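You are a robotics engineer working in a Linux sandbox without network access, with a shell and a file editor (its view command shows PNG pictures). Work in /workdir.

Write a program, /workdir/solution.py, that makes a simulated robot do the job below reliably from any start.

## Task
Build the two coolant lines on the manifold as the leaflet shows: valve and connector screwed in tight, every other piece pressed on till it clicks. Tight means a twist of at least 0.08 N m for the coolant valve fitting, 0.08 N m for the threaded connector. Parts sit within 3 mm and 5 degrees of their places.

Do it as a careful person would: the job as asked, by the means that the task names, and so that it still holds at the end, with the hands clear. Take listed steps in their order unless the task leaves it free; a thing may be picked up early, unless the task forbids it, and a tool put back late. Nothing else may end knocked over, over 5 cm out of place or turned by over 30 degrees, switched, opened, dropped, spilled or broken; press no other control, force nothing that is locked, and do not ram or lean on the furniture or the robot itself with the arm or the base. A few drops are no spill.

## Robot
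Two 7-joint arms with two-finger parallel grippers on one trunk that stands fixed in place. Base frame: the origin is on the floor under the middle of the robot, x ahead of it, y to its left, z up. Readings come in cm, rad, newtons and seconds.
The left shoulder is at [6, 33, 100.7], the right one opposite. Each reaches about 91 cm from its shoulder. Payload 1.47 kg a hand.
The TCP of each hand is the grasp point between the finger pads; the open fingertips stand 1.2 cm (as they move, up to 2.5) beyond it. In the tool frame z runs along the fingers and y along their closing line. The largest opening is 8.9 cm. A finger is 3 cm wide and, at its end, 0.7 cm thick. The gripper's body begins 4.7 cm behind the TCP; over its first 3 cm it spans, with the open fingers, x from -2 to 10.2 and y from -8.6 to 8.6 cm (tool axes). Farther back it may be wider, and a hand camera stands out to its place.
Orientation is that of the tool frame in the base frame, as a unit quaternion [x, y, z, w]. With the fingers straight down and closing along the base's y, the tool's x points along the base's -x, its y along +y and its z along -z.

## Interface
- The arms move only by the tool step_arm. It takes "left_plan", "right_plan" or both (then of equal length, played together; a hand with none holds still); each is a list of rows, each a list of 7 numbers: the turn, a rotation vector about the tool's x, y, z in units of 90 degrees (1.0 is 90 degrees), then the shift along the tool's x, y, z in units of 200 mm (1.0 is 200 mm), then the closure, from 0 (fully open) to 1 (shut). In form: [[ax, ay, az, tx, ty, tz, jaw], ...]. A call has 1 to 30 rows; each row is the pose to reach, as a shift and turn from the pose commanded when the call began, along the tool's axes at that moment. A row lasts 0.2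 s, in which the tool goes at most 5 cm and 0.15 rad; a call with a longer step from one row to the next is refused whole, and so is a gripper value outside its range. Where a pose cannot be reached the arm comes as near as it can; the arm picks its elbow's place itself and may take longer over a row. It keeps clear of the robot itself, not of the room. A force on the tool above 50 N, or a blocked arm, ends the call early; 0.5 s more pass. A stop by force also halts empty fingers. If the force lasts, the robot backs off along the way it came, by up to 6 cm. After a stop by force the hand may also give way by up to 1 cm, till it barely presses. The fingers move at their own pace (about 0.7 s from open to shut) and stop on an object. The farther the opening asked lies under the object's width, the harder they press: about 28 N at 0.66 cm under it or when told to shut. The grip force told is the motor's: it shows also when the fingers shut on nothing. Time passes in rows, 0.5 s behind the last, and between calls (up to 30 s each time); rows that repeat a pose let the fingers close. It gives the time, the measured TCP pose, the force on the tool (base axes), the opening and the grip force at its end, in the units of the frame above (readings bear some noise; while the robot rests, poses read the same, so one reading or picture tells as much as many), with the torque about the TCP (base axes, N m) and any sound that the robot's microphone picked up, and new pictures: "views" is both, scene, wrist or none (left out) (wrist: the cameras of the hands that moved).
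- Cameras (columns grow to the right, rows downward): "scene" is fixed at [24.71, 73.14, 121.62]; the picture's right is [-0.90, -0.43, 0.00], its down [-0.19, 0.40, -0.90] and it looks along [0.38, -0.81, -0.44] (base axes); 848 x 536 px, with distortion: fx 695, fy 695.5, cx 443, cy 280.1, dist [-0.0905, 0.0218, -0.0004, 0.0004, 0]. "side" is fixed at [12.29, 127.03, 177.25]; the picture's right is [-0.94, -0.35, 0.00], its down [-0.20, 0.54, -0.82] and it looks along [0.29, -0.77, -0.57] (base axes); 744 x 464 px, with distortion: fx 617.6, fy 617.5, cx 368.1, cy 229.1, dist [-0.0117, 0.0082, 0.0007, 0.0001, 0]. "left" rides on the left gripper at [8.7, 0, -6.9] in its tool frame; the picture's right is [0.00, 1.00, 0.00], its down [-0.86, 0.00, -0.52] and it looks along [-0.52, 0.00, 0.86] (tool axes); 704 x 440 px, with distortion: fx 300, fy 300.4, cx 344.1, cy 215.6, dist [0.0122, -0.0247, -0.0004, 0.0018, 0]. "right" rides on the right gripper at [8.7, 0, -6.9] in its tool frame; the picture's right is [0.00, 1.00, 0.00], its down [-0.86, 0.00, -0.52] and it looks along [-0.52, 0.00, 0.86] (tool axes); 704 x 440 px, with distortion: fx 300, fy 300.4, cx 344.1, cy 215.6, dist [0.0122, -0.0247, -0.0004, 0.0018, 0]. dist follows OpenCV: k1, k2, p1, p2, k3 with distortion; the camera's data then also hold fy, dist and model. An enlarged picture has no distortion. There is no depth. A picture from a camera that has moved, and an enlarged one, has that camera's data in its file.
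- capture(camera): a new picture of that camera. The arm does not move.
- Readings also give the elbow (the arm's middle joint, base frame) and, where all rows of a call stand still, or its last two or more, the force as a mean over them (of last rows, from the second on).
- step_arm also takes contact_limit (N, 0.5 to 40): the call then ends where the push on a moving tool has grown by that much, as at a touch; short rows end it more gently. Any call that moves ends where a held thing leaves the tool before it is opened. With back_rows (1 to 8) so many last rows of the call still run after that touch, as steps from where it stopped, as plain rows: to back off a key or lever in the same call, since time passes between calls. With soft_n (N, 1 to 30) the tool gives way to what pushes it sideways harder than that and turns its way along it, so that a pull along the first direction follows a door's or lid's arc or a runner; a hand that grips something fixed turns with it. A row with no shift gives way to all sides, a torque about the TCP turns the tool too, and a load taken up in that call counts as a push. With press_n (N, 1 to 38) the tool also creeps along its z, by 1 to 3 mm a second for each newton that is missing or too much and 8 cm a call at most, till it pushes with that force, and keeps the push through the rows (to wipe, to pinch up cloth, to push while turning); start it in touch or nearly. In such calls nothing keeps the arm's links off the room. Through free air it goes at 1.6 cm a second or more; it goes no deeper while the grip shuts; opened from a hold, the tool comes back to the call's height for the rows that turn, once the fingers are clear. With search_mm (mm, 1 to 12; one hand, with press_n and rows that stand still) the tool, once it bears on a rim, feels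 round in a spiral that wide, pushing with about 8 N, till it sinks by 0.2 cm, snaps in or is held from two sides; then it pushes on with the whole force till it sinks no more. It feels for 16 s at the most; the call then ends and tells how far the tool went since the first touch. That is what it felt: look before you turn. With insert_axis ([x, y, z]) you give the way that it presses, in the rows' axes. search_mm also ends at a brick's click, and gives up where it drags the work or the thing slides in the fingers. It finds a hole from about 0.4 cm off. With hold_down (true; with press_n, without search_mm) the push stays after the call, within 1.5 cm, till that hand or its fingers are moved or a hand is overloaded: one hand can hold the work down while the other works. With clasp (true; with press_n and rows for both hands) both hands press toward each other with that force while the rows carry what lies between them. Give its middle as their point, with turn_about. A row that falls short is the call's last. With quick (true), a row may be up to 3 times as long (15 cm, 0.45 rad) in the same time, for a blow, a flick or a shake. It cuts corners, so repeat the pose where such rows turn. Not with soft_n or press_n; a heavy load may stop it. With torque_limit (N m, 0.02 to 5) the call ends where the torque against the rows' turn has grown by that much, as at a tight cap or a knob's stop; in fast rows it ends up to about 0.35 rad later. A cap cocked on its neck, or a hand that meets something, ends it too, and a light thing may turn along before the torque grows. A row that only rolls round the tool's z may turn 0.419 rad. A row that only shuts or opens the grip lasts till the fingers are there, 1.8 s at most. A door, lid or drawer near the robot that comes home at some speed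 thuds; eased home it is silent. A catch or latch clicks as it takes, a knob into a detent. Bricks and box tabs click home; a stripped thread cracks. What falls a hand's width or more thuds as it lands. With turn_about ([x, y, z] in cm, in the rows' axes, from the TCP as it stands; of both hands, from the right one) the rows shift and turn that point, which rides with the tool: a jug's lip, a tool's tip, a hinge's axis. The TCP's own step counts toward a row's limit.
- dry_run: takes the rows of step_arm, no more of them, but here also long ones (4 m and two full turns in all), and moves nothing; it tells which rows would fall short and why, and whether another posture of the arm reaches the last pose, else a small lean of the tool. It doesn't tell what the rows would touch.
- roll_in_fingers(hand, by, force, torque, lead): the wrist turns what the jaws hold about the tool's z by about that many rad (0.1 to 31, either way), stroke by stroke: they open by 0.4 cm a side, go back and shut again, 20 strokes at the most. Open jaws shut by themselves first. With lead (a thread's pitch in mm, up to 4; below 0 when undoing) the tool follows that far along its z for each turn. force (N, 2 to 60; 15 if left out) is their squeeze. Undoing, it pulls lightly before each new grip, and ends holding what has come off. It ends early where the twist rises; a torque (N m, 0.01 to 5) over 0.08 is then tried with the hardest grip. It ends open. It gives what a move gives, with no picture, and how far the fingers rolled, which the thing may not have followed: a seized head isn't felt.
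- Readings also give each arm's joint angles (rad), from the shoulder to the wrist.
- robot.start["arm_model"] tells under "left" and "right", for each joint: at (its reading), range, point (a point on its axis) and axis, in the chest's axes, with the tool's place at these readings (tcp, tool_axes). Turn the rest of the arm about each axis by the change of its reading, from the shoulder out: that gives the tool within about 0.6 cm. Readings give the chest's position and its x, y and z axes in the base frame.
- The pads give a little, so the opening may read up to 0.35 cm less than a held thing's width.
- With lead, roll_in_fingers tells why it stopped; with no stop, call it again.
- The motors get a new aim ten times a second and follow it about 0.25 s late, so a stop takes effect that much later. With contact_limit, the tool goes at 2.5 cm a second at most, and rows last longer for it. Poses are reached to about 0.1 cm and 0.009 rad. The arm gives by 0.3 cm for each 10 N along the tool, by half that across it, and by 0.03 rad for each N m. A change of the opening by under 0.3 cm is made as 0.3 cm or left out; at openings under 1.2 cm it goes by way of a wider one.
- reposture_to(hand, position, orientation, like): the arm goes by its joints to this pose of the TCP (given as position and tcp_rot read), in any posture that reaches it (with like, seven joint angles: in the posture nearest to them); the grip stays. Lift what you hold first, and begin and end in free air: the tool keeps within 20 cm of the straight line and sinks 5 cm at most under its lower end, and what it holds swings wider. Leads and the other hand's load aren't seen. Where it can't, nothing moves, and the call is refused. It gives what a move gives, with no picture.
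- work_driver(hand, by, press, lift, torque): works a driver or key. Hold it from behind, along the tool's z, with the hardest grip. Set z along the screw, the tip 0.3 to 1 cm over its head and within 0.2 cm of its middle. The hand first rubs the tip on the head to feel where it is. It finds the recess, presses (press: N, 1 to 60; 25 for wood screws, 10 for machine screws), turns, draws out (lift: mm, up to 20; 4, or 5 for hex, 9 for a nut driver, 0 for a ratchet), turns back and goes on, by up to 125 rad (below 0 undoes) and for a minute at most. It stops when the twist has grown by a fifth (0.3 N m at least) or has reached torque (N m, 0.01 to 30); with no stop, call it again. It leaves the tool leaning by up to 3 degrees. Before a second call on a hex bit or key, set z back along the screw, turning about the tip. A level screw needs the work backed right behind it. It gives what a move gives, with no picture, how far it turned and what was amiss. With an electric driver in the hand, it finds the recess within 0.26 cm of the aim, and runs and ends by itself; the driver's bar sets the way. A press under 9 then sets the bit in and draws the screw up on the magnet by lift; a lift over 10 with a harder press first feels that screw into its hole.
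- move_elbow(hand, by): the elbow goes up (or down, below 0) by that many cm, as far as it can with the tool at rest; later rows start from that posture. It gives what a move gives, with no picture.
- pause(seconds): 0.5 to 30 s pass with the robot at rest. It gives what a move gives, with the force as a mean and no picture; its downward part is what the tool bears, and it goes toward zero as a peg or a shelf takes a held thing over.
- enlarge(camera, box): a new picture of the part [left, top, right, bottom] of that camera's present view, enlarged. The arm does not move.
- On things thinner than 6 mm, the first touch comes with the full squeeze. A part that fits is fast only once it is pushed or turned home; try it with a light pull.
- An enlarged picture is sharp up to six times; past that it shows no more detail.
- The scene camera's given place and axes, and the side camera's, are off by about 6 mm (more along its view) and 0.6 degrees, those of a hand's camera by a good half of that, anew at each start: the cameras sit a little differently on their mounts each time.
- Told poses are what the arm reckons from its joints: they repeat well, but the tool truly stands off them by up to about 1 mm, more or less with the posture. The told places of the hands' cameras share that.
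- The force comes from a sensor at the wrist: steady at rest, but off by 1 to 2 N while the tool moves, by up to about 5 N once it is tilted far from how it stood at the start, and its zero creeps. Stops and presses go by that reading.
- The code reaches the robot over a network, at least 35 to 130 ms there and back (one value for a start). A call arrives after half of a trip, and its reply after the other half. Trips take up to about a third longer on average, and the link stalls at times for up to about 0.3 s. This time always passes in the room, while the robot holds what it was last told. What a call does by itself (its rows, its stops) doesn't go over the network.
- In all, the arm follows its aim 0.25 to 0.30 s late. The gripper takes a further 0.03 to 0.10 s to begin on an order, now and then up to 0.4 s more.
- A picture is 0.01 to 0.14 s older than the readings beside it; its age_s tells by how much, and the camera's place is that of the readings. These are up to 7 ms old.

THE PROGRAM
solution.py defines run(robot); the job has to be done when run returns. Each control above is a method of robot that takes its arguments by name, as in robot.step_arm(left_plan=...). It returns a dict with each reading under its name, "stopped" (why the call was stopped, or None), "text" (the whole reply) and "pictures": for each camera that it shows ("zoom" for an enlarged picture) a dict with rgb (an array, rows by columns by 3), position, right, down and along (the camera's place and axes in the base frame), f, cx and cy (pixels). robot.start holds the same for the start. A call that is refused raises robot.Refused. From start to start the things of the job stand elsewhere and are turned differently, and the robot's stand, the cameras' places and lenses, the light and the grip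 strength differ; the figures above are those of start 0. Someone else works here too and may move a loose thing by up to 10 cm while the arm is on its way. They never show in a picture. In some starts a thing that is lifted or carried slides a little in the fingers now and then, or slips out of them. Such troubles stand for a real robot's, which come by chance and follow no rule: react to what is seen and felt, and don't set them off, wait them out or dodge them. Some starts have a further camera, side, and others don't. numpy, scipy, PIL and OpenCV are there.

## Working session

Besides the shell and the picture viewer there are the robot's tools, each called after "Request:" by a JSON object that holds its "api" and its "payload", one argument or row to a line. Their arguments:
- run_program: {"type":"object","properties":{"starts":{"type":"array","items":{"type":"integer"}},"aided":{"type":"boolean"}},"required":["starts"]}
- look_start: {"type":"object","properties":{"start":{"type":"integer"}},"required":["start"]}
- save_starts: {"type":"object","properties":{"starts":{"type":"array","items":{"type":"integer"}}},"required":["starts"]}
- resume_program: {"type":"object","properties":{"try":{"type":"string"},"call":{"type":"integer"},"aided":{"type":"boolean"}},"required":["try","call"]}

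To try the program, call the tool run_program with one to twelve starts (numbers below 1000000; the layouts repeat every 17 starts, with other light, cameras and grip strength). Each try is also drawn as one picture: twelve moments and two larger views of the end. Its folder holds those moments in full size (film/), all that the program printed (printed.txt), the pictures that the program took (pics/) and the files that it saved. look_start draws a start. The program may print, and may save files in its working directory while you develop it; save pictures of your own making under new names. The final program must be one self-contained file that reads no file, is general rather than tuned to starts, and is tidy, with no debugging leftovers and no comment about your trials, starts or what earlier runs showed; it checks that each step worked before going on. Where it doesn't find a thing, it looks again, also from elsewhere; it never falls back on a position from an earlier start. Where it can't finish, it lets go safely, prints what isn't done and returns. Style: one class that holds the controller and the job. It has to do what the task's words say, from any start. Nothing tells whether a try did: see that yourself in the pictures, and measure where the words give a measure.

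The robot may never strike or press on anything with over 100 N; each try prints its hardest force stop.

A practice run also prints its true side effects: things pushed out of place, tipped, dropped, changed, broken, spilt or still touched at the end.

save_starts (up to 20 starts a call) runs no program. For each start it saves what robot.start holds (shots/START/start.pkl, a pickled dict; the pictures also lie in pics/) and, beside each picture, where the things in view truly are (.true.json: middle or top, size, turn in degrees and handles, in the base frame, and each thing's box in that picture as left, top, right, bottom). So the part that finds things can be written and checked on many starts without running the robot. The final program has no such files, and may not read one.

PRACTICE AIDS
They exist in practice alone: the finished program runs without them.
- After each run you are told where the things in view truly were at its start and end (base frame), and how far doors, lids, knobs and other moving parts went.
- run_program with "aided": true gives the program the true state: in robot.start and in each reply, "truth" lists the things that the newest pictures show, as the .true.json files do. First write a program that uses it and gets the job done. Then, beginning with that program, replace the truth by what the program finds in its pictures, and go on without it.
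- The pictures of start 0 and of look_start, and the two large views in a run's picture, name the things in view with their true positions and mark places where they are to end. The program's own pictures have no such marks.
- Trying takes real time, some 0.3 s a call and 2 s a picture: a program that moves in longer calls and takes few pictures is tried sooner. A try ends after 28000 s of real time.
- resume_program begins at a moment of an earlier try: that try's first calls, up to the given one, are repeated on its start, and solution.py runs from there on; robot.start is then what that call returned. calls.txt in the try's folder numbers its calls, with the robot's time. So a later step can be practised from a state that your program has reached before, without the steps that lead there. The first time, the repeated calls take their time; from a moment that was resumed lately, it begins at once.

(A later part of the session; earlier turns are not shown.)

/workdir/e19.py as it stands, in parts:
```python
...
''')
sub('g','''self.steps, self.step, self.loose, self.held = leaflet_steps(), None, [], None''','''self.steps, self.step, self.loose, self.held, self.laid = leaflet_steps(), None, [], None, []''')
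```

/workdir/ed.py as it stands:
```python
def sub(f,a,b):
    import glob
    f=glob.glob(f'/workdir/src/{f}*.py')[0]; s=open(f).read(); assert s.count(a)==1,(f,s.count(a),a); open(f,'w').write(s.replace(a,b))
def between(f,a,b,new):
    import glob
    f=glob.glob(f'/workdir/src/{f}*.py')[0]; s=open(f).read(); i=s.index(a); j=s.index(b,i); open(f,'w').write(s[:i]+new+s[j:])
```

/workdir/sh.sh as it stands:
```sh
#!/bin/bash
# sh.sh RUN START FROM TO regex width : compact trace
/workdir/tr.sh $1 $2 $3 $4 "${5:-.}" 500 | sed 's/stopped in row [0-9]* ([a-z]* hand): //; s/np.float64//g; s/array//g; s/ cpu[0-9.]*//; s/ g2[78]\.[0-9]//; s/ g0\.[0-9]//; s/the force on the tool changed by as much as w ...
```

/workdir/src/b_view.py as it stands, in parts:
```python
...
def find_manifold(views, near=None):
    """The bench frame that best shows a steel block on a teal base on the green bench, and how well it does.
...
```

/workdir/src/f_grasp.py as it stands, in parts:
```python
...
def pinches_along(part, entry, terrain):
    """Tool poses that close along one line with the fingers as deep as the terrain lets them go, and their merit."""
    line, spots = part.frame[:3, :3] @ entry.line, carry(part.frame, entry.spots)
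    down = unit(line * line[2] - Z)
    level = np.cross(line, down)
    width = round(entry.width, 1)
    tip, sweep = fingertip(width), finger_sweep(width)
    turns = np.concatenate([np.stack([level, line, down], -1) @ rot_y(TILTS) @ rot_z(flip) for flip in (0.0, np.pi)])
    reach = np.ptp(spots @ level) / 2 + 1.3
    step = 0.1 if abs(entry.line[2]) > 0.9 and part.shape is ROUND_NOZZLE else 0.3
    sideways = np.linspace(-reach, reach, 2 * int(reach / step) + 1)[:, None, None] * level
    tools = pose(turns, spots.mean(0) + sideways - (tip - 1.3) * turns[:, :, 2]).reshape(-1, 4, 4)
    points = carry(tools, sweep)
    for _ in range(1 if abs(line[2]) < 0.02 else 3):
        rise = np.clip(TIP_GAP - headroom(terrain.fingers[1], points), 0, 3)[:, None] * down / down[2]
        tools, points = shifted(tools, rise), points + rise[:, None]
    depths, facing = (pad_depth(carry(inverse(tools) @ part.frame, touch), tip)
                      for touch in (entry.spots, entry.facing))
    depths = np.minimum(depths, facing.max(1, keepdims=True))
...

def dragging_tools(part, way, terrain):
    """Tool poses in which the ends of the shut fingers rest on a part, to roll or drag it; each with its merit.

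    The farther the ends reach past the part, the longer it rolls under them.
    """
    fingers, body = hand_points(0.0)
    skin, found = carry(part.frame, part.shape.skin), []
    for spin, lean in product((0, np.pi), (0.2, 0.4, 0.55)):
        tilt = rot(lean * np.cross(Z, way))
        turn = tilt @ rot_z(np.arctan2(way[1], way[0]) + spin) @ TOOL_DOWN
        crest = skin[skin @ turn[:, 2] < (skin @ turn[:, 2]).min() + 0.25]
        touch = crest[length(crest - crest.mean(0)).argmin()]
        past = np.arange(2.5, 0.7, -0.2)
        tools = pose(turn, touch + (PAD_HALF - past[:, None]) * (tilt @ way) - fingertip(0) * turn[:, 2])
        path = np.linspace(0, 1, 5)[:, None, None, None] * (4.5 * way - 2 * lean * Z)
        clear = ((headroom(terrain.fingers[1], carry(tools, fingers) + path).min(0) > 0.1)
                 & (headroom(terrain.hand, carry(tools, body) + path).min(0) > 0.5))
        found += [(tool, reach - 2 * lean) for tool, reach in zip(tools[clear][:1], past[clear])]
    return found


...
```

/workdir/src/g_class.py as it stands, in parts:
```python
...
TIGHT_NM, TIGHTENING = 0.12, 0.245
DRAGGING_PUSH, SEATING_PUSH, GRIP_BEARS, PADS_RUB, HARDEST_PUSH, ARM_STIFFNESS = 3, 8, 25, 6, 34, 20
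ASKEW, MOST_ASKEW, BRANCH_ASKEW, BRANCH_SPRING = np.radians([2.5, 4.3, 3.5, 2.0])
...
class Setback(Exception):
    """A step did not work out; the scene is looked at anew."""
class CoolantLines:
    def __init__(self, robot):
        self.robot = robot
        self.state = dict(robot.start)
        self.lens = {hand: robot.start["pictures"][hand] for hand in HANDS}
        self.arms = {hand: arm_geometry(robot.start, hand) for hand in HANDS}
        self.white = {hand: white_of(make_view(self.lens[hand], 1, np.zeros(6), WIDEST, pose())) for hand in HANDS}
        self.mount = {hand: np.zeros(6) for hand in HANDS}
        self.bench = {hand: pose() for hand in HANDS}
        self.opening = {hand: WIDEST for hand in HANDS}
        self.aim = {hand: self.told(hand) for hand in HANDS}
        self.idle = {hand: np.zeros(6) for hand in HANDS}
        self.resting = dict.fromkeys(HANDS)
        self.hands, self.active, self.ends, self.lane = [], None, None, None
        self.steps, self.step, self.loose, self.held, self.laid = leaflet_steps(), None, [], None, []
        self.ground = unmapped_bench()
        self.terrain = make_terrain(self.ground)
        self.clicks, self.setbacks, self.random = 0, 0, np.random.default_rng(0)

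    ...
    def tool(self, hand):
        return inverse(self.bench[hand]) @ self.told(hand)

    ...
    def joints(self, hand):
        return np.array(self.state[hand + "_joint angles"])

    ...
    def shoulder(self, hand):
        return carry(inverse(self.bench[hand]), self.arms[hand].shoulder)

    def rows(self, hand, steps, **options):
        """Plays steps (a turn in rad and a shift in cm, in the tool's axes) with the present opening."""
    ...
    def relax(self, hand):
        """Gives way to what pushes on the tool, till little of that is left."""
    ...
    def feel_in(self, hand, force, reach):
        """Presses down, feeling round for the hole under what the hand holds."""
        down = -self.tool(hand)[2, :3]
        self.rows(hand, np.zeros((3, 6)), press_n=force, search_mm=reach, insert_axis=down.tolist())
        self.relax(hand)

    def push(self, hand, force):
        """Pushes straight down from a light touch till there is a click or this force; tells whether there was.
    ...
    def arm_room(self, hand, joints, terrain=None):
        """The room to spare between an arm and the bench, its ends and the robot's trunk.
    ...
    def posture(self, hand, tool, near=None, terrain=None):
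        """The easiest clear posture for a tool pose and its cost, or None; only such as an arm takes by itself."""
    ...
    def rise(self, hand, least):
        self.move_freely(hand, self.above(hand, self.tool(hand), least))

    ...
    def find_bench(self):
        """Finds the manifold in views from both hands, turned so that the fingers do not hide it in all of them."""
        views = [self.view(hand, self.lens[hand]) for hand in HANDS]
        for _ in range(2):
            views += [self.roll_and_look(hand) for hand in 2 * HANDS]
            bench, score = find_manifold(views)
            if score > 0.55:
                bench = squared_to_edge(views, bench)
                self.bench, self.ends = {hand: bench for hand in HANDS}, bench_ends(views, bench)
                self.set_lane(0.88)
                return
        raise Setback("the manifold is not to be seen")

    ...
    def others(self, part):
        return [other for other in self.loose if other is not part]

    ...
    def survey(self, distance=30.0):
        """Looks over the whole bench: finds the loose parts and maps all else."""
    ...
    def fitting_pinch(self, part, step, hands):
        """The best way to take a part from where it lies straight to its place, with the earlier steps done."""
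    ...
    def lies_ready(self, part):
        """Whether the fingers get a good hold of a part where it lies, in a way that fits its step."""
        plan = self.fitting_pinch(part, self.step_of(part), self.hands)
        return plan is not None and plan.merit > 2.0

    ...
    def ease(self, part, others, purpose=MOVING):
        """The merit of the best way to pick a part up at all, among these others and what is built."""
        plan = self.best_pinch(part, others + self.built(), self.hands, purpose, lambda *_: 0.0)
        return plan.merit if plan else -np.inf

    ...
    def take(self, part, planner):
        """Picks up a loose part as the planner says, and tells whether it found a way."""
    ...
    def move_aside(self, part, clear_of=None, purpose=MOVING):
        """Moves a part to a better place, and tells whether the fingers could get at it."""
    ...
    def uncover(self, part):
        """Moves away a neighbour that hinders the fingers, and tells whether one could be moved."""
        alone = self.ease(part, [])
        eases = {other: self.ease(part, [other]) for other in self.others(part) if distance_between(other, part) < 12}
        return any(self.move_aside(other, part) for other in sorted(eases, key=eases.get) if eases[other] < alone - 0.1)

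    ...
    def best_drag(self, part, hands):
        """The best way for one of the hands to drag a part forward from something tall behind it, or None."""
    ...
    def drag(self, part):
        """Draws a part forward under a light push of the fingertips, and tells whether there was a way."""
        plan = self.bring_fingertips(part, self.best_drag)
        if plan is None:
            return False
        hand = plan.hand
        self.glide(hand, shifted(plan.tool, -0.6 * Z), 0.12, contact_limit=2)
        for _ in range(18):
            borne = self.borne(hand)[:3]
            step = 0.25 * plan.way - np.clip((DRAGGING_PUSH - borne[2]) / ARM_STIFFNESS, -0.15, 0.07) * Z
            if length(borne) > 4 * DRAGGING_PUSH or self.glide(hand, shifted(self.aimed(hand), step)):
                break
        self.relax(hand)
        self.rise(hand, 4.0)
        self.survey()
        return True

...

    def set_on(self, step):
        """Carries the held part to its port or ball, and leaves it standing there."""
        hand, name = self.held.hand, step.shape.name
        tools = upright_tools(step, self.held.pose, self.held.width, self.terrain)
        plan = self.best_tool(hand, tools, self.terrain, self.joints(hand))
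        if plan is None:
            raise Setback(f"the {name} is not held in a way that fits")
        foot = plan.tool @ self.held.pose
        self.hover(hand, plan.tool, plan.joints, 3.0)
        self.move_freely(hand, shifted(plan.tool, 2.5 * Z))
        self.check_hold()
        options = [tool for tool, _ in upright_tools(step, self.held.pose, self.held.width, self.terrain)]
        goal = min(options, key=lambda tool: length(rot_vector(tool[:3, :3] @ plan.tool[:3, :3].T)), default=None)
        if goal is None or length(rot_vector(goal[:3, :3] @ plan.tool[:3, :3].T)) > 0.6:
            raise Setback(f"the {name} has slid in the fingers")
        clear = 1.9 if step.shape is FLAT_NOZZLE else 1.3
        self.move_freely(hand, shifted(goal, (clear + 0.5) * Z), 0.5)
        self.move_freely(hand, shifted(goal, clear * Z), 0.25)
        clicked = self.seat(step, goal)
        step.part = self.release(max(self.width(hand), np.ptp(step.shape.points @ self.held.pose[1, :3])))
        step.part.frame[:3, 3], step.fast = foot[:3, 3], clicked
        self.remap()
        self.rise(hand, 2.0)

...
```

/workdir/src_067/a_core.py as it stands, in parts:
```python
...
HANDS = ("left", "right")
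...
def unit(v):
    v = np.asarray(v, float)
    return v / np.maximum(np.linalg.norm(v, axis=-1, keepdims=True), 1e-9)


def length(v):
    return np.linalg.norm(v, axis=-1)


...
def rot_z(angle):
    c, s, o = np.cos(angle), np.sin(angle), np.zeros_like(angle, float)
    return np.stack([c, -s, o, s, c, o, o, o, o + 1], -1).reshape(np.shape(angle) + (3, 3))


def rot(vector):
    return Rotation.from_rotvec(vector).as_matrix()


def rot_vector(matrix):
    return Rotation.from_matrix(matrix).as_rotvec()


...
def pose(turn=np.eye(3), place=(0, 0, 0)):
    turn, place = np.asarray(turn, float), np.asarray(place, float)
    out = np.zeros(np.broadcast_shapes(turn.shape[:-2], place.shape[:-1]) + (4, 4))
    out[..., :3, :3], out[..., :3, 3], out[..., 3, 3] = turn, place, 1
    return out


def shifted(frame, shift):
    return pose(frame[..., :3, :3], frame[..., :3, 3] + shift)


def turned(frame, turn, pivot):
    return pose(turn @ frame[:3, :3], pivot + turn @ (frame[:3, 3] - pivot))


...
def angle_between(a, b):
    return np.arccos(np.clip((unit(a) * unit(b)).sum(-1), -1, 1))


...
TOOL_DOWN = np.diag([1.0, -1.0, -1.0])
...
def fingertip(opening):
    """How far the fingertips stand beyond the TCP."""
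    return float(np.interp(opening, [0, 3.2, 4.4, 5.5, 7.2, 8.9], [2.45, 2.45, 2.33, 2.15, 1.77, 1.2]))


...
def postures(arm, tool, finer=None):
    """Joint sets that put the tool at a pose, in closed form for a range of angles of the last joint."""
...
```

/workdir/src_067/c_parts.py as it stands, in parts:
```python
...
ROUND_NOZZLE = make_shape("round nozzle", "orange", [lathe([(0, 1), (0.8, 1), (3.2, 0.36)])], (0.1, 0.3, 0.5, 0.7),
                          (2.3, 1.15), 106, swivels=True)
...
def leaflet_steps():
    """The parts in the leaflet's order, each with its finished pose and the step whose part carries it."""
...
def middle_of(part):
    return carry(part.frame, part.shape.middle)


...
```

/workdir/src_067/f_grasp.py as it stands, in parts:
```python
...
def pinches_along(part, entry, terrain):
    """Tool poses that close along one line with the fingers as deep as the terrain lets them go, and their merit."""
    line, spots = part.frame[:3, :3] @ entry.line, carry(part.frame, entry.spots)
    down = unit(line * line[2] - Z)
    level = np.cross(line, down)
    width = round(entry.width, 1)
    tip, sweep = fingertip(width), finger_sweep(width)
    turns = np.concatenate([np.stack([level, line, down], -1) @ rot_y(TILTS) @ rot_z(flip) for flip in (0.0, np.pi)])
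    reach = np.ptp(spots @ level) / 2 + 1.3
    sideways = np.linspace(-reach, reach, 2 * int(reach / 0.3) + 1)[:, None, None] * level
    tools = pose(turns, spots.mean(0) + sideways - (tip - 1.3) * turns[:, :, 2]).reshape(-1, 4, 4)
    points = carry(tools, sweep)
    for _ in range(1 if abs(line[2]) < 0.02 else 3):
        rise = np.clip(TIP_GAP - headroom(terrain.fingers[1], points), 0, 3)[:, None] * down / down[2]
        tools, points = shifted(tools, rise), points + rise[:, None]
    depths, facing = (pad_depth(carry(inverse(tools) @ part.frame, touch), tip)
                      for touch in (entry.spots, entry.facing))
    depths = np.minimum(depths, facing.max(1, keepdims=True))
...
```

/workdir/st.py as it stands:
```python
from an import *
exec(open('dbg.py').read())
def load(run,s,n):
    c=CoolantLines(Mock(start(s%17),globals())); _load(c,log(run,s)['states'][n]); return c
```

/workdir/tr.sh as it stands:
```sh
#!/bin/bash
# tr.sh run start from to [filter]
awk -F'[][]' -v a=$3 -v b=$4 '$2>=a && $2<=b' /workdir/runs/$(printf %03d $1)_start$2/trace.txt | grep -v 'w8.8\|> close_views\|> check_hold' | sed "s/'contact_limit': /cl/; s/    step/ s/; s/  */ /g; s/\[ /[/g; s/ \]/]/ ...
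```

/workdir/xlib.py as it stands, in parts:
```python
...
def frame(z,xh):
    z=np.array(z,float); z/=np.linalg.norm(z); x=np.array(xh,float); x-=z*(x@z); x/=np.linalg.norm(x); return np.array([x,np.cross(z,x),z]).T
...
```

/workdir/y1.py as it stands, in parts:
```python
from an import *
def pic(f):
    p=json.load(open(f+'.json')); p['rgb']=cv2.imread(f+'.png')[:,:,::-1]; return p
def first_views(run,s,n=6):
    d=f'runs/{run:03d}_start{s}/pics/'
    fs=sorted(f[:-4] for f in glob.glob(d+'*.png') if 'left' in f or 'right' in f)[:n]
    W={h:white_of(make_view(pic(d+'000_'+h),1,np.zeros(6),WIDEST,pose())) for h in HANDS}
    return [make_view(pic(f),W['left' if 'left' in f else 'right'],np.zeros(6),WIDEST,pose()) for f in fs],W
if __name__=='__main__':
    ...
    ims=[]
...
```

```bash
cd /workdir; ./sh.sh 70 76 1035 1072 . 130 | cut -c1-120
```

```text
[1035] < survey [('fla', 0.87), ('rou', 0.85), ('lon', 0.86)]
[1035] !! [('rou', [20.2, -6.1, 0.8], [0.23, 0.93, -0.29])]
[1035] > carry_out round nozzle
[1035] > take round nozzle
[1035] fitting_pinch None
[1035] > move_aside round nozzle
[1035] > uncover round nozzle
[1035] > drag round nozzle
[1037] go l n14 p[-19.88 45.8 32.94] q[-0.14 -0.38 -0.06 2.18 -0.03 1.33 1.3] dq0.01
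[1042] go r n19 p[14.96 -7.92 14.86] q[0.35 0.84 -0.17 1.2 0.38 0.83 0.91] dq0.01
[1044] go r n12 p[11. -0.29 11.28] q[0.86 0.99 -0.5 1.22 -0.36 0.84 0.74] dq0.01
[1045] elbow 0.3 moved0.11 q[0.84 0.98 -0.47 1.22 -0.39 0.84 0.76] dq0.15
[1047] go r n5 p[18.94 -7.12 10.02] q[0.4 0.95 -0.15 1.25 -0.12 0.42 0.44] dq0.00
[1049] s r p[18.93 -7.09 10.01] F[0.5 0.3 -0.5] Tz-0.01 w0.0 g22.4 aim-p[0.08 0.01 0.14] n2 q[0.4 0.95 -0.15 1.25 -0.12 
[1050] s r {cl8} p[18.92 -7.07 7.03] F[0.5 0.3 -0.7] Tz0.0 w0.0 g22.3 aim-p[0.09 -0.01 0.12] n3 q[0.4 1.01 -0.16 1.25 -0
[1051] s r {cl8} p[19.05 -7.12 7.15] F[0.6 0.3 -0.6] Tz-0.01 w0.0 g22.4 aim-p[-0.04 0.04 0.] n2 q[0.4 1.01 -0.16 1.24 -0
[1052] s r {cl2} p[19.01 -7.09 4.67] F[0.2 0.4 -0.2] Tz-0.02 w0.0 g23.1 TOUCH aim-p[0. 0. 0.] n27 q[0.4 1.06 -0.16 1.23 
[1053] s r p[18.77 -7.1 4.59] F[0.5 0.5 -0.5] Tz-0.02 w0.0 g22.5 aim-p[-0.01 0.01 0.01] n2 q[0.4 1.05 -0.16 1.24 -0.13 0
[1054] s r p[18.48 -7.07 4.56] F[0.6 0.3 -0.6] Tz0.0 w0.0 g23.2 aim-p[0.03 -0.01 -0.03] n2 q[0.41 1.04 -0.16 1.26 -0.13 
[1055] s r p[18.25 -7.11 4.48] F[0.5 0.6 -0.4] Tz-0.03 w0.0 g22.5 aim-p[0.01 0.03 -0.02] n2 q[0.41 1.04 -0.16 1.28 -0.13
[1056] s r p[18.03 -7.09 4.39] F[0.5 0.5 -0.5] Tz-0.01 w0.0 g22.2 aim-p[-0.02 0.01 0.] n2 q[0.41 1.03 -0.17 1.29 -0.13 0
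[1057] s r p[17.74 -7.11 4.38] F[0.5 0.3 -0.5] Tz0.0 w0.0 g22.9 aim-p[0.02 0.03 -0.06] n2 q[0.41 1.02 -0.17 1.31 -0.13 0
[1058] s r p[17.55 -7.1 4.29] F[0.5 0.3 -0.4] Tz0.0 w0.0 g22.8 aim-p[-0.04 0.01 -0.04] n2 q[0.42 1.02 -0.17 1.32 -0.13 0
[1059] s r p[17.31 -7.12 4.17] F[0.6 0.5 -0.4] Tz-0.01 w0.0 g22.3 aim-p[-0.05 0.03 0.01] n2 q[0.42 1.01 -0.17 1.34 -0.13
[1060] s r p[17.02 -7.13 4.16] F[0.7 0.4 -0.7] Tz-0.01 w0.0 g22.8 aim-p[-0.01 0.04 -0.05] n2 q[0.43 1. -0.18 1.36 -0.13 
[1061] s r p[16.76 -7.15 4.03] F[0.5 0.4 -0.3] Tz-0.01 w0.0 g22.8 aim-p[0. 0.06 0.01] n2 q[0.43 1. -0.18 1.37 -0.13 0.26
[1062] s r p[16.56 -7.14 4.06] F[0.7 0.2 -0.4] Tz-0.01 w0.0 g22.3 aim-p[-0.05 0.05 -0.09] n2 q[0.43 0.99 -0.18 1.39 -0.1
[1063] s r p[16.3 -7.11 3.93] F[0.8 0.5 -0.6] Tz-0.02 w0.0 g22.5 aim-p[-0.04 0.02 -0.03] n2 q[0.44 0.99 -0.18 1.4 -0.13 
[1064] s r p[15.96 -7.1 3.86] F[0.6 0.5 -0.6] Tz-0.03 w0.0 g22.7 aim-p[0.05 0.01 -0.03] n2 q[0.44 0.98 -0.19 1.42 -0.14 
[1065] s r p[15.75 -7.11 3.75] F[0.5 0.3 -0.4] Tz-0.01 w0.0 g23.2 aim-p[0.01 0.03 0.01] n2 q[0.45 0.97 -0.19 1.43 -0.14 
[1066] s r p[15.53 -7.12 3.68] F[0.6 0.3 -0.4] Tz-0.01 w0.0 g23.0 aim-p[-0.02 0.04 0.01] n2 q[0.45 0.97 -0.19 1.44 -0.14
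[1067] s r p[15.23 -7.13 3.66] F[0.8 0.3 -0.4] Tz0.0 w0.0 g23.2 aim-p[0.03 0.05 -0.04] n2 q[0.45 0.96 -0.2 1.46 -0.14 0.
[1068] s r p[15.03 -7.12 3.6] F[0.7 0.4 -0.5] Tz-0.01 w0.0 g22.4 aim-p[-0.02 0.04 -0.05] n2 q[0.46 0.96 -0.2 1.47 -0.14 
[1069] s r p[14.82 -7.12 3.47] F[0.7 0.2 -0.2] Tz0.01 w0.0 g22.4 aim-p[-0.06 0.04 0.01] n2 q[0.46 0.95 -0.2 1.48 -0.14 0
[1070] s r p[14.49 -7.15 3.36] F[0.6 0.4 -0.4] Tz-0.01 w0.0 g22.2 aim-p[0.02 0.06 0.05] n2 q[0.47 0.95 -0.21 1.5 -0.14 0
[1071] s r p[14.5 -7.14 3.37] F[0.8 0.6 -0.6] Tz-0.02 w0.0 g22.9 aim-p[-0.01 -0.01 -0.01] n2 q[0.47 0.95 -0.21 1.5 -0.14
[1072] s r {cl8} p[14.5 -7.13 8.02] F[0.5 0.6 -0.5] Tz-0.02 w0.0 g22.4 aim-p[-0. -0.01 -0.02] n5 q[0.46 0.85 -0.2 1.53 -
[1072] > survey 
```

```bash
cd /workdir && python - <<'EOF'
from ed import *
between('g','''        for _ in range(18):
            borne = self.borne(hand)[:3]
            step''','''        self.relax(hand)
        self.rise(hand, 4.0)
        self.survey()''','''        down = plan.tool[:3, 2]
        stroke = DRAG_STROKE * unit(np.cross(np.cross(plan.way, Z), Z - down) * -1)
        shares = np.clip(np.arange(-5, 25) / 23, 0, 1)
        self.rows(hand, np.outer(shares, [0, 0, 0, *(stroke @ plan.tool[:3, :3])]), press_n=DRAGGING_PUSH)
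''')
sub('g',"stroke = DRAG_STROKE * unit(np.cross(np.cross(plan.way, Z), Z - down) * -1)","stroke = rolling_stroke(plan.way, angle_between(plan.tool[:3, 2], -Z))")
sub('g',"        down = plan.tool[:3, 2]\n","")
sub('g',"ARM_STIFFNESS = 3, 8,","ARM_STIFFNESS = 4, 8,")
sub('f',"(4.5 * way - 2 * lean * Z)","rolling_stroke(way, lean)")
sub('f',"past = np.arange(2.5, 0.7, -0.2)","past = np.arange(2.3, 1.2, -0.2)")
sub('f','''def dragging_tools(''','''def rolling_stroke(way, lean):
    """The shift of a leaning face under which a round part rolls along a way."""
    return 3.4 * (way - np.tan(lean / 2) * Z)


def dragging_tools(''')
EOF
grep -n "def drag" -A16 src/g_class.py
cat > x7.py <<'EOF'
def EXP(s, robot):
    s.survey()
    def nozzle():
        q = next(q for q in s.loose if q.shape is ROUND_NOZZLE); print(middle_of(q).round(1).tolist(), q.frame[:3,2].round(2).tolist()); return q
    print(s.drag(nozzle()))
    q = nozzle()
    print('ease', s.ease(q, s.others(q)), 'drag', bool(s.best_drag(q, s.hands)))
EOF
./rs.sh 68 76 975 x7.py 'TRIES=1'
```

```text
822:    def drag(self, part):
823-        """Draws a part forward under a light push of the fingertips, and tells whether there was a way."""
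824-        plan = self.bring_fingertips(part, self.best_drag)
825-        if plan is None:
826-            return False
827-        hand = plan.hand
828-        self.glide(hand, shifted(plan.tool, -0.6 * Z), 0.12, contact_limit=2)
829-        stroke = rolling_stroke(plan.way, angle_between(plan.tool[:3, 2], -Z))
830-        shares = np.clip(np.arange(-5, 25) / 23, 0, 1)
831-        self.rows(hand, np.outer(shares, [0, 0, 0, *(stroke @ plan.tool[:3, :3])]), press_n=DRAGGING_PUSH)
832-        self.relax(hand)
833-        self.rise(hand, 4.0)
834-        self.survey()
835-        return True
836-
837-    def lay_out(self):
838-        """Moves the parts so that each lies ready for its step, while nothing stands in the way yet."""
```

Request:
{"api": "resume_program", "payload": {
  "try": "068_start76",
  "call": 975,
  "aided": true
}}

```text
start 76: the program ran to its end; ended at 2176 s after 146 calls; force stops 0; side effects: none; picture: runs/071_start76/film.png
truly, at the start (base frame, cm): coolant valve fitting middle [64.3, 4.4, 72.9], turned 70.0 degrees; threaded connector middle [74.4, -13.5, 73.0], turned 2.0 degrees; short hose piece middle [53.1, 18.1, 74.0], turned -60.0 degrees; two-way branch middle [74.0, 19.4, 72.9], turned 176.0 degrees; round nozzle middle [60.4, 21.6, 73.8], turned -81.0 degrees; round nozzle middle [80.1, -20.9, 72.8], turned -29.0 degrees; long hose piece middle [70.0, -11.9, 73.0], turned 13.0 degrees; flat nozzle middle [72.5, -6.4, 72.8], turned -81.0 degrees; hose board middle [60.1, 19.1, 73.0], turned -91.0 degrees; knurled chuck nut middle [58.2, 31.7, 74.3], turned -90.0 degrees; depth stop middle [64.8, 31.7, 74.5], turned -90.0 degrees; chuck parts board middle [64.0, 31.7, 73.2], turned -90.0 degrees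; long steel blank middle [70.6, 31.7, 77.2], turned -90.0 degrees; hose board middle [71.5, -25.0, 73.0], turned -83.0 degrees
truly, at the end (base frame, cm): coolant valve fitting middle [61.5, -1.2, 77.4], turned -90.0 degrees; threaded connector middle [62.0, -8.4, 76.5], turned 73.0 degrees; short hose piece middle [62.0, -8.4, 79.6], turned 173.0 degrees; two-way branch middle [62.0, -8.4, 83.1], turned 90.0 degrees; round nozzle middle [62.0, -10.4, 85.9], turned 164.0 degrees; round nozzle middle [78.3, -9.5, 72.8], turned 124.0 degrees; long hose piece middle [70.0, -11.9, 73.0], turned 13.0 degrees; flat nozzle middle [58.1, -24.8, 72.8], turned 90.0 degrees; hose board middle [60.1, 19.1, 73.0], turned -91.0 degrees; knurled chuck nut middle [58.2, 31.7, 74.3], turned -90.0 degrees; depth stop middle [64.8, 31.7, 74.5], turned -90.0 degrees; chuck parts board middle [64.0, 31.7, 73.2], turned -90.0 degrees; long steel blank middle [70.6, 31.7, 77.2], turned -90.0 degrees; spares box middle [62.0, -42.8, 74.2], turned 4.0 degrees; spares box middle [63.0, -51.8, 74.2], turned -3.0 degrees; coolant line leaflet middle [89.0, -4.8, 86.7], turned -90.0 degrees
[1037] [20.2, -6.1, 0.8] [0.23, 0.93, -0.29]
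[1121] True
[1121] [16.3, -4.6, 0.8] [0.46, 0.84, -0.29]
[1121] ease 2.6364101615137754 drag False
calls 1121 clock 2176 cpu 40
```

```bash
cd /workdir && python - <<'EOF'
from ed import *
sub('f','''    step = 0.1 if abs(entry.line[2]) > 0.9 and part.shape is ROUND_NOZZLE else 0.3
    sideways = np.linspace(-reach, reach, 2 * int(reach / step) + 1)''','''    sideways = np.linspace(-reach, reach, 2 * int(reach / 0.3) + 1)''')
between('g','''    def lay_out(self):''','''    def set_on(self, step):''','''    def dislodge(self, part, *means):
        """Gets a part out of a tight place by the first of these means that has not been tried too often already."""
        for remedy in sorted(means, key=lambda remedy: self.tried.count((remedy, part.shape)) // 2):
            self.tried.append((remedy, part.shape))
            if remedy(part):
                return True
            self.tried.pop()
        return False

    def lay_out(self):
        """Moves the parts so that each lies ready for its step, while nothing stands in the way yet."""
        dealt_with = []
        for _ in range(16):
            part = next((part for part in self.loose if part not in dealt_with and not self.lies_ready(part)), None)
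            if part is None:
                return
            if self.move_aside(part) or not (self.uncover(part)
                                             or self.dislodge(part, self.drag, self.nudge, self.gather)):
                dealt_with.append(part)

    def fetch(self, step):
        for _ in range(6):
            parts = [part for part in self.loose if part.shape is step.shape]
            if not parts:
                raise Setback(f"the {step.shape.name} is not to be found")
            parts.sort(key=lambda part: length(part.frame[:2, 3]))
            if any(self.take(part, lambda hands: self.fitting_pinch(part, step, hands)) for part in parts):
                return
            if not (any(remedy(part) for remedy in (self.move_aside, self.uncover) for part in parts)
                    or any(self.dislodge(part, self.drag, self.gather, self.nudge) for part in parts)):
                break
        raise Setback(f"the fingers cannot get at the {step.shape.name}")

''')
sub('g',"self.steps, self.step, self.loose, self.held, self.laid = leaflet_steps(), None, [], None, []","self.steps, self.step, self.loose, self.held = leaflet_steps(), None, [], None\n        self.laid, self.tried = [], []")
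sub('g',"if score > 0.55:","if score > 0.55 - 0.03 * self.setbacks:")
EOF
grep -n "class Record" -A8 src/a_core.py; ./sh.sh 68 77 835 856 '[<>!]' 150 | grep -v ' s [lr] ' | tail -8; ./sh.sh 68 80 236 260 . 170 | tail -22; ./sh.sh 68 80 498 506 . 170
cat > y14.py <<'EOF'
from y1 import *
from multiprocessing import Pool
def f(a):
    vs,W=first_views(*a); return a[1],round(float(find_manifold(vs)[1]),2)
with Pool(2) as p: print(p.map(f,[(68,s) for s in range(76,88)]+[(63,s) for s in (69,71,61,66,60,62,63,64,72,73,74,75)]))
EOF
OMP_NUM_THREADS=1 python y14.py
```

```text
21:class Record(SimpleNamespace):
22-    """Named values that belong together; a record equals only itself."""
23-    __eq__, __ne__, __hash__ = object.__eq__, object.__ne__, object.__hash__
24-
25-
26-# ---------------------------------------------------------------- geometry
27-
28-def unit(v):
29-    v = np.asarray(v, float)
[845] > examine flat nozzle
[855] < examine flat nozzle {'high': 0.131, 'twist': 0.145, 'askew': 0.174}
[855] > press_on flat nozzle
[855] !! Setback: no arm reaches the place from above.
[855] > recover 
[856] > survey 
[236] go r n24 p[8.23 -1.5 8.79] q[0.12 0.84 0.42 1.4 -0.79 0.94 -1.58] dq0.02
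[237] elbow 0.3 moved0.06 q[0.16 0.82 0.35 1.4 -0.74 0.92 -1.61] dq0.40
[241] go r n38 p[5.14 2.84 8.31] q[0.5 0.67 -0.13 1.71 0.4 0.47 1.74] dq0.02
[246] go r n39 p[6.14 0.26 9.11] q[0.49 0.74 0.04 1.57 -1. 0.85 -1.22] dq0.01
[247] moving_pinch right merit1.91 val1.64 w5.41 d0.67 z[0.46 0.19 -0.87] axis[0. -1. -0.] foot[-0.74 2.7 1.49]
[249] go r n21 p[6.43 -0.18 8.33] q[0.26 0.63 0.09 1.89 -0.15 0.1 0.07] dq0.01
[251] s r p[6.45 -0.21 8.34] F[-0. 0.1 -0.2] Tz0.03 w6.27 aim-p[0.04 -0. -0.06] n2 q[0.27 0.63 0.07 1.89 -0.15 0.1 0.07]
[252] s r {cl8} p[6.46 -0.25 5.07] F[-0.3 -0.2 0.1] Tz0.04 w6.27 aim-p[0.03 0.04 -0.09] n4 q[0.28 0.71 0.06 1.88 -0.15 0.04 0.08]
[253] s r {cl3} p[6.49 -0.2 2.74] F[0. -0.2 0.1] Tz0.05 w6.27 aim-p[-0. -0.01 0.04] n11 q[0.28 0.77 0.05 1.86 -0.16 -0.01 0.07]
[254] s r p[6.51 -0.2 2.77] F[0.1 -0.1 0.] Tz0.04 w5.41 aim-p[-0.02 -0.01 0.01] n2 q[0.27 0.77 0.07 1.86 -0.15 -0.01 0.07]
[255] s r {cl8} p[6.54 -0.18 4.25] F[-0. 0.1 -0.3] Tz0.02 w5.41 aim-p[-0.03 -0.02 0.02] n4 q[0.26 0.73 0.07 1.87 -0.15 0.02 0.07]
[256] s r {cl8} p[6.53 -0.21 7.78] F[0.3 -0.2 -0.2] Tz0.05 w5.41 aim-p[0.01 0.03 -0.03] n4 q[0.24 0.65 0.1 1.89 -0.15 0.08 0.06]
[257] < check_hold axis[0. -1. -0.] x[0.25 0.01 -0.97] foot[-0.75 2.7 1.47]
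[257] > lay_down 
[257] !! Setback: no place to lay the valve down.
[257] > recover 
[258] s r {cl15} p[6.53 -0.18 8.72] F[-0.1 -0.2 -0.3] Tz0.04 w5.41 aim-p[0. -0.03 0.06] n2 q[0.24 0.63 0.1 1.89 -0.15 0.1 0.06]
[258] > lay_down 
[259] s r p[6.53 -0.14 8.48] F[0.3 0. -0.2] Tz0.03 w0.0 g22.8 the held thing left the tool aim-p[0. 0. 0.] n10 q[0.08 0.7 0.32 1.67 -0.38 0.53 -0.68]
[259] !! Setback: the arm did not get through: the held thing left the tool; the commanded pose is now the measured one.
[259] > recover 
[260] s r p[6.52 -0.14 8.47] F[0.2 -0.1 -0.3] Tz0.03 w0.8 aim-p[0.01 0. 0.01] n2 q[0.07 0.7 0.32 1.67 -0.38 0.53 -0.68]
[498] elbow 0.5 moved0.04 q[0.25 0.95 0.26 1.2 -0.51 0.74 -2.41] dq0.17
[500] s r p[12.89 4.57 8.53] F[-0.3 -0. 0.1] Tz0.03 w4.24 aim-p[0.04 0.02 -0.06] n2 q[0.26 0.95 0.25 1.2 -0.52 0.74 -2.4]
[501] s r {cl8} p[12.87 4.63 5.26] F[-0.2 -0.3 0.3] Tz0.04 w4.24 aim-p[0.06 -0.04 -0.09] n4 q[0.26 1.01 0.23 1.2 -0.54 0.69 -2.38]
[502] s r {cl3} p[12.94 4.55 2.94] F[-0.2 -0.1 0.2] Tz0.03 w4.24 aim-p[-0.01 0.04 0.03] n11 q[0.26 1.05 0.23 1.2 -0.55 0.64 -2.37]
[503] s r p[12.93 4.55 2.96] F[-0.2 -0.1 0.4] Tz0.04 w3.12 aim-p[-0. 0.04 0.01] n2 q[0.26 1.05 0.23 1.2 -0.55 0.64 -2.37]
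[504] s r {cl8} p[12.95 4.57 4.43] F[0. -0.3 -0.2] Tz0.03 w3.12 aim-p[-0.02 -0.02 0.03] n4 q[0.26 1.02 0.24 1.2 -0.54 0.66 -2.38]
[505] s r {cl8} p[12.94 4.51 7.93] F[0.1 -0.2 -0.1] Tz0.03 w0.0 g17.1 the held thing left the tool aim-p[0. 0. 0.] n4 q[0.24 0.96 0.26 1.22 -0.52 0.72 -2.4]
[505] !! Setback: the hand was held up on its way.
[505] > recover 
[506] s r p[12.96 4.51 7.94] F[-0.2 -0. 0.1] Tz0.02 w0.8 aim-p[-0.02 -0. -0.01] n2 q[0.24 0.96 0.26 1.21 -0.52 0.72 -2.4]
[(76, 0.7), (77, 0.72), (78, 0.65), (79, 0.69), (80, 0.69), (81, 0.7), (82, 0.64), (83, 0.63), (84, 0.71), (85, 0.66), (86, 0.67), (87, 0.7), (69, 0.68), (71, 0.7), (61, 0.68), (66, 0.63), (60, 0.67), (62, 0.7), (63, 0.73), (64, 0.64), (72, 0.69), (73, 0.6), (74, 0.68), (75, 0.75)]
```

```bash
cd /workdir && cat > y15.py <<'EOF'
from st import *
c=load(68,77,855); step=c.steps[-1]; stands=step.part.frame
turn=rot_vector(step.frame[:3,:3]@stands[:3,:3].T); print(turn, stands[:3,2], c.hands,[c.shoulder(h) for h in HANDS], c.lane)
height,width=step.shape.crown; frame=shifted(stands,height*stands[:3,2])
for hand,heading in product(c.hands,np.radians([0,180])):
    tool=frame@pose(rot_z(heading)@TOOL_DOWN,fingertip(width+1.35)*Z)
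    for share in (0,.5,1):
        T=turned(tool,rot(share*turn),frame[:3,3]); f=c.posture(hand,T,terrain=c.terrain)
        J=postures(c.arms[hand],c.bench[hand]@T)
        print(hand,round(heading),share,f and (f.joints.round(2),round(f.cost,2)),len(J),len(J) and c.arm_room(hand,J,c.terrain).max().round(1))
EOF
python y15.py | sed 's/np.float64//g;s/array//g'; ./sh.sh 68 77 900 950 '[<>!]' 150 | grep -v ' s [lr] ' | tail -12
```

```text
[-0.006  0.096 -0.145] [-0.095 -0.013  0.995] ['right'] [([-81.039,  17.219,  28.611]), ([-34.313, -29.392,  28.611])] ((-39.5), (63.5))
right 0 0 (([-0.38,  0.56,  0.61,  1.53,  2.72, -1.11, -0.6 ]), (2.79)) 6 13.5
right 0 0.5 (([ 0.09,  0.04, -0.1 ,  2.16, -0.03,  0.9 ,  2.3 ]), (0.27)) 7 13.6
right 0 1 (([-0.17,  0.07,  0.16,  2.11, -0.01,  0.96,  2.35]), (0.27)) 8 13.6
right 3 0 (([-0.39,  0.56,  0.62,  1.53,  2.71, -1.11,  2.55]), (3.05)) 6 13.5
right 3 0.5 (([ 0.28,  0.05, -0.29,  2.16, -0.02,  0.9 , -0.85]), (0.13)) 7 13.6
right 3 1 (([-0.05,  0.07,  0.03,  2.11, -0.  ,  0.96, -0.8 ]), (0.06)) 9 13.6
[919] > carry_out branch
[919] > aim_branch branch
[925] > carry_out round nozzle
[925] > examine round nozzle
[932] < examine round nozzle {'high': 0.011, 'twist': 0.0, 'askew': 0.013}
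[932] > carry_out round nozzle
[932] > examine round nozzle
[938] < examine round nozzle {'high': -0.024, 'twist': 0.0, 'askew': 0.022}
[938] > carry_out flat nozzle
[938] > examine flat nozzle
[945] < examine flat nozzle {'high': 0.142, 'twist': -0.027, 'askew': 0.04}
[950] !! Both coolant lines are built.
```

```bash
cd /workdir && sed -n 136,270p src/a_core.py
```

```text
    tool = frame @ pose(np.array(model["tool_axes"]).T, model["tcp"])
    upper, fore = (points[3] - points[0]) * [1, 0, 1], (points[5] - points[3]) * [1, 0, 1]
    return Record(shoulder=points[0], upper=upper, fore=fore, last=(tool[:3, 3] - points[5]) * [1, 0, 1],
                  sign=np.sign([axis[2 - i % 2] for i, axis in enumerate(axes)]), tool=np.round(tool[:3, :3]),
                  straight=np.arctan2(upper[0], upper[2]) - np.arctan2(fore[0], fore[2]),
                  limits=np.array(model["range"]).T)


def forward(arm, joints):
    """The tool's pose and the centres of balls that cover the arm (the elbow first), for each set of joints."""
    q = np.moveaxis(np.asarray(joints, float) * arm.sign, -1, 0)
    upper = rot_z(q[0]) @ rot_y(q[1]) @ rot_z(q[2])
    fore = upper @ rot_y(q[3])
    last = fore @ rot_z(q[4]) @ rot_y(q[5])
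    elbow = arm.shoulder + upper @ arm.upper
    wrist = elbow + fore @ arm.fore
    balls = [elbow] + [elbow + fore @ (arm.fore * [1, 1, share]) for share in (0.2, 0.45, 0.7, 0.85, 1)]
    balls += [wrist + last @ (arm.last * [1, 1, share]) for share in (0, 0.25)]
    return pose(last @ rot_z(q[6]) @ arm.tool, wrist + last @ arm.last), np.stack(balls, -2)


def postures(arm, tool, finer=None):
    """Joint sets that put the tool at a pose, in closed form for a range of angles of the last joint."""
    q7 = np.linspace(-2.9, 2.9, 117) if finer is None else finer
    last = tool[:3, :3] @ arm.tool.T @ rot_z(-q7)
    span = tool[:3, 3] - last @ arm.last - arm.shoulder
    a, b = length(arm.upper), length(arm.fore)
    cosine = (length(span) ** 2 - a * a - b * b) / (2 * a * b)
    q4 = arm.straight + np.arccos(np.clip(cosine, -1, 1))
    folded = arm.upper + rot_y(q4) @ arm.fore
    slant, span = np.arctan2(folded[:, 0], folded[:, 2]), unit(span)
    along = (last[:, :, 1] * span).sum(1)
    across = unit(last[:, :, 1] - along[:, None] * span)
    swivel = -along / np.tan(q4 - slant) / np.sqrt(np.maximum(1 - along ** 2, 1e-9))
    ok = (abs(cosine) < 0.96) & (abs(swivel) < 1)
    if finer is None and 0 < ok.sum() < 30:
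        return postures(arm, tool, (q7[ok, None] + [-0.025, -0.0125, 0, 0.0125]).ravel())
    q7, last, q4, slant, span, across, swivel = (v[ok] for v in (q7, last, q4, slant, span, across, swivel[:, None]))
    found = []
    for side, flip in product((1, -1), (1, -1)):
        normal = swivel * across + side * np.sqrt(1 - swivel ** 2) * np.cross(span, across)
        upper = np.stack([normal, np.cross(span, normal), span], -1) @ rot_y(-slant)
        wrist = np.swapaxes(upper @ rot_y(q4), 1, 2) @ last
        found.append(np.stack([np.arctan2(flip * upper[:, 1, 2], flip * upper[:, 0, 2]),
                               flip * np.arccos(np.clip(upper[:, 2, 2], -1, 1)),
                               np.arctan2(flip * upper[:, 2, 1], -flip * upper[:, 2, 0]), q4,
                               np.arctan2(-wrist[:, 0, 1], wrist[:, 1, 1]),
                               np.arctan2(-wrist[:, 2, 0], wrist[:, 2, 2]), q7], -1))
    joints = np.concatenate(found) * arm.sign
    allowed = ((joints > arm.limits[0] + 0.14) & (joints < arm.limits[1] - 0.14)).all(1)
    return joints[allowed & (joints[:, 1] * arm.sign[1] > -0.9) & (abs(joints[:, 2]) < 0.7)]


def strain(arm, joints):
    """How awkward postures are: twisted, near a joint's end, stretched out or with too many axes in line."""
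    room = np.minimum(joints - arm.limits[0], arm.limits[1] - joints)
    bend = joints[..., 3] - arm.straight
    return (5 * (np.maximum(0, 0.6 - room) ** 2).sum(-1) + 8 * np.maximum(0, 0.75 - bend) ** 2
            + joints ** 2 @ [0, 0, 0.5, 0, 0.3, 0, 0.04]
            + 1.5 * np.exp(-(joints[..., 1] ** 2 + joints[..., 5] ** 2) / 0.25))


def misses(arm, joints, tools):
    """How far joint sets miss tool poses, and how that shrinks as each joint turns."""
    now = forward(arm, joints[:, None] + np.vstack([np.zeros(7), 1e-4 * np.eye(7)]))[0]
    turn = tools[:, None, :3, :3] @ np.swapaxes(now[..., :3, :3], -1, -2)
    miss = np.concatenate([(tools[:, None, :3, 3] - now[..., :3, 3]) / 15,
                           rot_vector(turn.reshape(-1, 3, 3)).reshape(-1, 8, 3)], -1)
    return miss[:, 0], (miss[:, :1] - miss[:, 1:]) / 1e-4


def freedom(arm, joints):
    """How far postures are from such in which the tool cannot move some way, and the elbow swings at random."""
    return np.linalg.svd(misses(arm, joints, forward(arm, joints)[0])[1], compute_uv=False)[:, -1]


def steer(arm, joints, tools, rounds=8):
    """Joint sets near the given ones that come as near to the tool poses as they can."""
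    def least_step(slope, miss):
        return (slope @ np.linalg.solve(np.swapaxes(slope, 1, 2) @ slope + 0.004 * np.eye(6), miss[..., None]))[..., 0]

    low, high = arm.limits + [[0.1], [-0.1]]
    low[3] = arm.straight + 0.25
    low, high = np.minimum(low, joints), np.maximum(high, joints)
    for _ in range(rounds):
        miss, slope = misses(arm, joints, tools)
        step = least_step(slope, miss)
        pinned = (joints <= low) & (step < 0) | (joints >= high) & (step > 0)
        if pinned.any():
            step = least_step(slope * ~pinned[..., None], miss)
        joints = np.clip(joints + step * 0.25 / np.maximum(0.25, abs(step).max(1, keepdims=True)), low, high)
    return joints


def homing(arm, joints, goal, places, shares):
    """The postures on a way toward a goal posture, with the TCP at these places as these shares of it are done.

    An arm that is led by its tool moves its joints as little as it can, so it ends with its elbow elsewhere. Each
    turn of the tool is chosen from the posture that the arm then has, so that the wrist bends the goal's way.
    """
    way = [joints]
    for place, before, share in zip(places[1:], shares, shares[1:]):
        wish = way[-1] + (goal - way[-1]) * (share - before) / max(1 - before, 1e-6)
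        wish[:4] = steer(arm, wish[None], pose(forward(arm, wish)[0][:3, :3], place)[None], 2)[0, :4]
        turn = rot_vector(forward(arm, goal)[0][:3, :3] @ forward(arm, wish)[0][:3, :3].T)
        tool = pose(rot(turn * np.clip(3 * share - 2, 0, 1) ** 2) @ forward(arm, wish)[0][:3, :3], place)
        way.append(steer(arm, way[-1][None], tool[None], 3)[0])
    way.append(steer(arm, way[-1][None], forward(arm, goal)[0][None])[0])
    return np.array(way)


def in_steps(corners, shares, swing):
    """Places along corners, each with the share of a swing of the joints that is done there, in small even steps."""
    effort = np.cumsum([0, *(length(np.diff(corners, axis=0)) / 3 + np.diff(shares) * swing / 0.12)])
    at = np.linspace(0, effort[-1], int(effort[-1]) + 3)
    places = np.stack([np.interp(at, effort, column) for column in np.transpose(corners)], -1)
    return places, np.interp(at, effort, shares)


def apart(a, b):
    """The distance and the angle between poses."""
    cosine = ((a[..., :3, :3] * b[..., :3, :3]).sum((-1, -2)) - 1) / 2
    return length((a - b)[..., :3, 3]), np.arccos(np.clip(cosine, -1, 1))


def in_strides(arm, way):
    """A way of postures taken anew, so that the tool goes in even strides of at most 2.5 cm and 0.11 rad."""
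    way = np.vstack([np.linspace(a, b, 4, endpoint=False) for a, b in zip(way, way[1:])] + [way[-1]])
    tools = forward(arm, way)[0]
    distance, angle = apart(tools[:-1], tools[1:])
    effort = np.cumsum([0, *np.max([distance / 2.5, angle / 0.11, abs(np.diff(way, axis=0)).max(1) / 0.15], 0) + 1e-6])
    at = np.linspace(0, effort[-1], int(effort[-1]) + 2)
    return np.stack([np.interp(at, effort, column) for column in way.T], -1)
```

```bash
cd /workdir && python - <<'EOF'
from ed import *
between('a','''    if finer is None and 0 < ok.sum() < 30:''','''    q7, last, q4, slant, span, across, swivel = ''','''    closer = (q7[ok, None] + [-0.025, -0.0125, 0, 0.0125]).ravel()
    if finer is None and 0 < ok.sum() < 30:
        return postures(arm, tool, closer)
''')
sub('a','''    joints = np.concatenate(found) * arm.sign
''','''    joints = np.concatenate(found) * arm.sign
    if finer is None and (abs(joints[:, 1]) < 0.08).any():
        return postures(arm, tool, closer)
''')
sub('a','''in closed form for a range of angles of the last joint."""''','''in closed form for a range of angles of the last joint.

    These are taken more finely where few of them fit, or where the upper arm is upright and swivels fast.
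    """''')
EOF
python y15.py | sed 's/np.float64//g;s/array//g'; sed -n 28,100p sim.py
```

```text
[-0.006  0.096 -0.145] [-0.095 -0.013  0.995] ['right'] [([-81.039,  17.219,  28.611]), ([-34.313, -29.392,  28.611])] ((-39.5), (63.5))
right 0 0 (([-0.28,  0.02,  0.29,  2.2 , -0.09,  0.85,  2.27]), (0.33)) 26 13.5
right 0 0.5 (([ 0.09,  0.04, -0.1 ,  2.16, -0.03,  0.9 ,  2.3 ]), (0.27)) 30 13.6
right 0 1 (([ 0.01,  0.07, -0.03,  2.11,  0.  ,  0.96,  2.34]), (0.26)) 34 13.6
right 3 0 (([ 0.19,  0.02, -0.19,  2.2 , -0.07,  0.85, -0.88]), (0.13)) 26 13.5
right 3 0.5 (([-0.  ,  0.04, -0.  ,  2.16, -0.04,  0.9 , -0.84]), (0.09)) 30 13.6
right 3 1 (([-0.05,  0.07,  0.03,  2.11, -0.  ,  0.96, -0.8 ]), (0.06)) 34 13.6
def simulate(s,verbose=False,mod=None,c=None):
    c=c or surveyed(s); c.robot=M=Mock2(start(s),globals()); M.bind(c); out=[]; ymin=[0.0]; worst=[9.0]
    if mod: mod(c)
    step_arm=M.step_arm
    def sa(**k):
        r=step_arm(**k); h='left' if 'left_plan' in k else 'right'
        ymin[0]=min(ymin[0],c.arm_places(h,r[h+'_joint angles'])[1][:,1].min()); return r
    M.step_arm=sa; car=[]; FREE=[]
    ga=c.go_along
    def go_along(h,way):
        FREE.append(freedom(c.arms[h],way).min())
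        if c.held: car.extend(carry(c.arm_places(h,way)[0]@c.held.pose,c.held.part.shape.middle))
        return ga(h,way)
    c.go_along=go_along
    M.roll_in_fingers=lambda **k:{'stopped':None,'text':''}
    c.look_at=lambda *a:None; c.inspect=lambda *a:None; c.check_hold=lambda:None; an.coverage=lambda *a:1.0
    want=[2.0]
    def grip(h,o):
        c.opening[h]=o; c.state[h+'_gripper_width']=o if o>0 else want[0]
    c.grip=grip
    bp=c.best_pinch
    def best_pinch(*a):
        p=bp(*a)
        if p: want[0]=p.width
        return p
    c.best_pinch=best_pinch
    pt=c.pinch_top
    def pinch_top(step,turn,headings=None,crown=None):
        want[0]=(crown or step.shape.crown)[1]; return pt(step,turn,headings,crown)
    c.pinch_top=pinch_top
    c.push=lambda h,f:True
    c.relax=lambda h:None
    c.settle=lambda *a:None
    c.wiggle=lambda h:None
    gl=c.glide
    def glide(h,goal,stride=1.5,swing=0.12,**o):
        if o.get('contact_limit')==3 and not c.held and c.opening[h]>0:
            low=headroom(c.ground,carry(goal,hand_points(round(c.opening[h],1))[0]))
            if low<0: gl(h,shifted(goal,-low*Z),stride,swing); return 'touch'
        return gl(h,goal,stride,swing,**o)
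    c.glide=glide
    def tighten(step):
        h=c.pinch_top(step,-1.9*Z)[0]; c.twist(h,-1.7); c.let_go_of_top(h)
        step.part.frame=step.frame@pose(rot_z(0.1)); return True
    c.tighten=tighten
    def examine(step):
        middle, facing = carry(step.frame, step.shape.middle), step.part.frame[:3, 1] if step.shape is VALVE else None
        c.close_views(c.nearest_hand(middle), middle, step.shape.radius + 2.5, 0.55, facing)
        tw=yaw_of(step.frame[:3,:3].T@step.part.frame[:3,:3]); hi=0.0 if step.fast else 0.4
        if step.shape is not VALVE: tw=step.shape.wide*((tw+np.pi/2)%np.pi-np.pi/2)
        step.part.frame=step.frame@pose(rot_z(tw),hi*Z); c.remap()
        return Record(twist=tw,high=hi,askew=0.0)
    c.examine=examine
    def bt(step):
        m=carry(step.frame,4.5*Z); c.close_views(c.nearest_hand(m),m,6.5,0.7); return 0.0
    c.branch_twist=bt
    pushed=[None]; bpu=c.best_push
    def best_push(part,hands):
        p=bpu(part,hands); pushed[0]=p and (part,p); return p
    c.best_push=best_push
    def survey(*a):
        if pushed[0]:
            part,p=pushed[0]; pushed[0]=None; f=shifted(part.frame,p.shift); H=with_parts(c.ground,c.others(part))
            part.frame=shifted(f,-max(0,headroom(H,carry(f,part.shape.skin)))*Z); c.remap(); out.append(f'push:{part.shape.name[:3]}{p.shift[:2].round()}')
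    c.survey=survey
    def note(name,fmt):
        f=getattr(c,name)
        def g(*a):
            t=time.process_time(); r=f(*a); m=fmt(a,r)
            if m: out.append(m); verbose and print(m,f'{time.process_time()-t:.0f}s',flush=True)
            return r
        setattr(c,name,g)
    note('lay_down',lambda a,r:'mv:'+c.loose[-1].shape.name[:3]+(str(middle_of(c.loose[-1]).round()) if verbose else ''))
```

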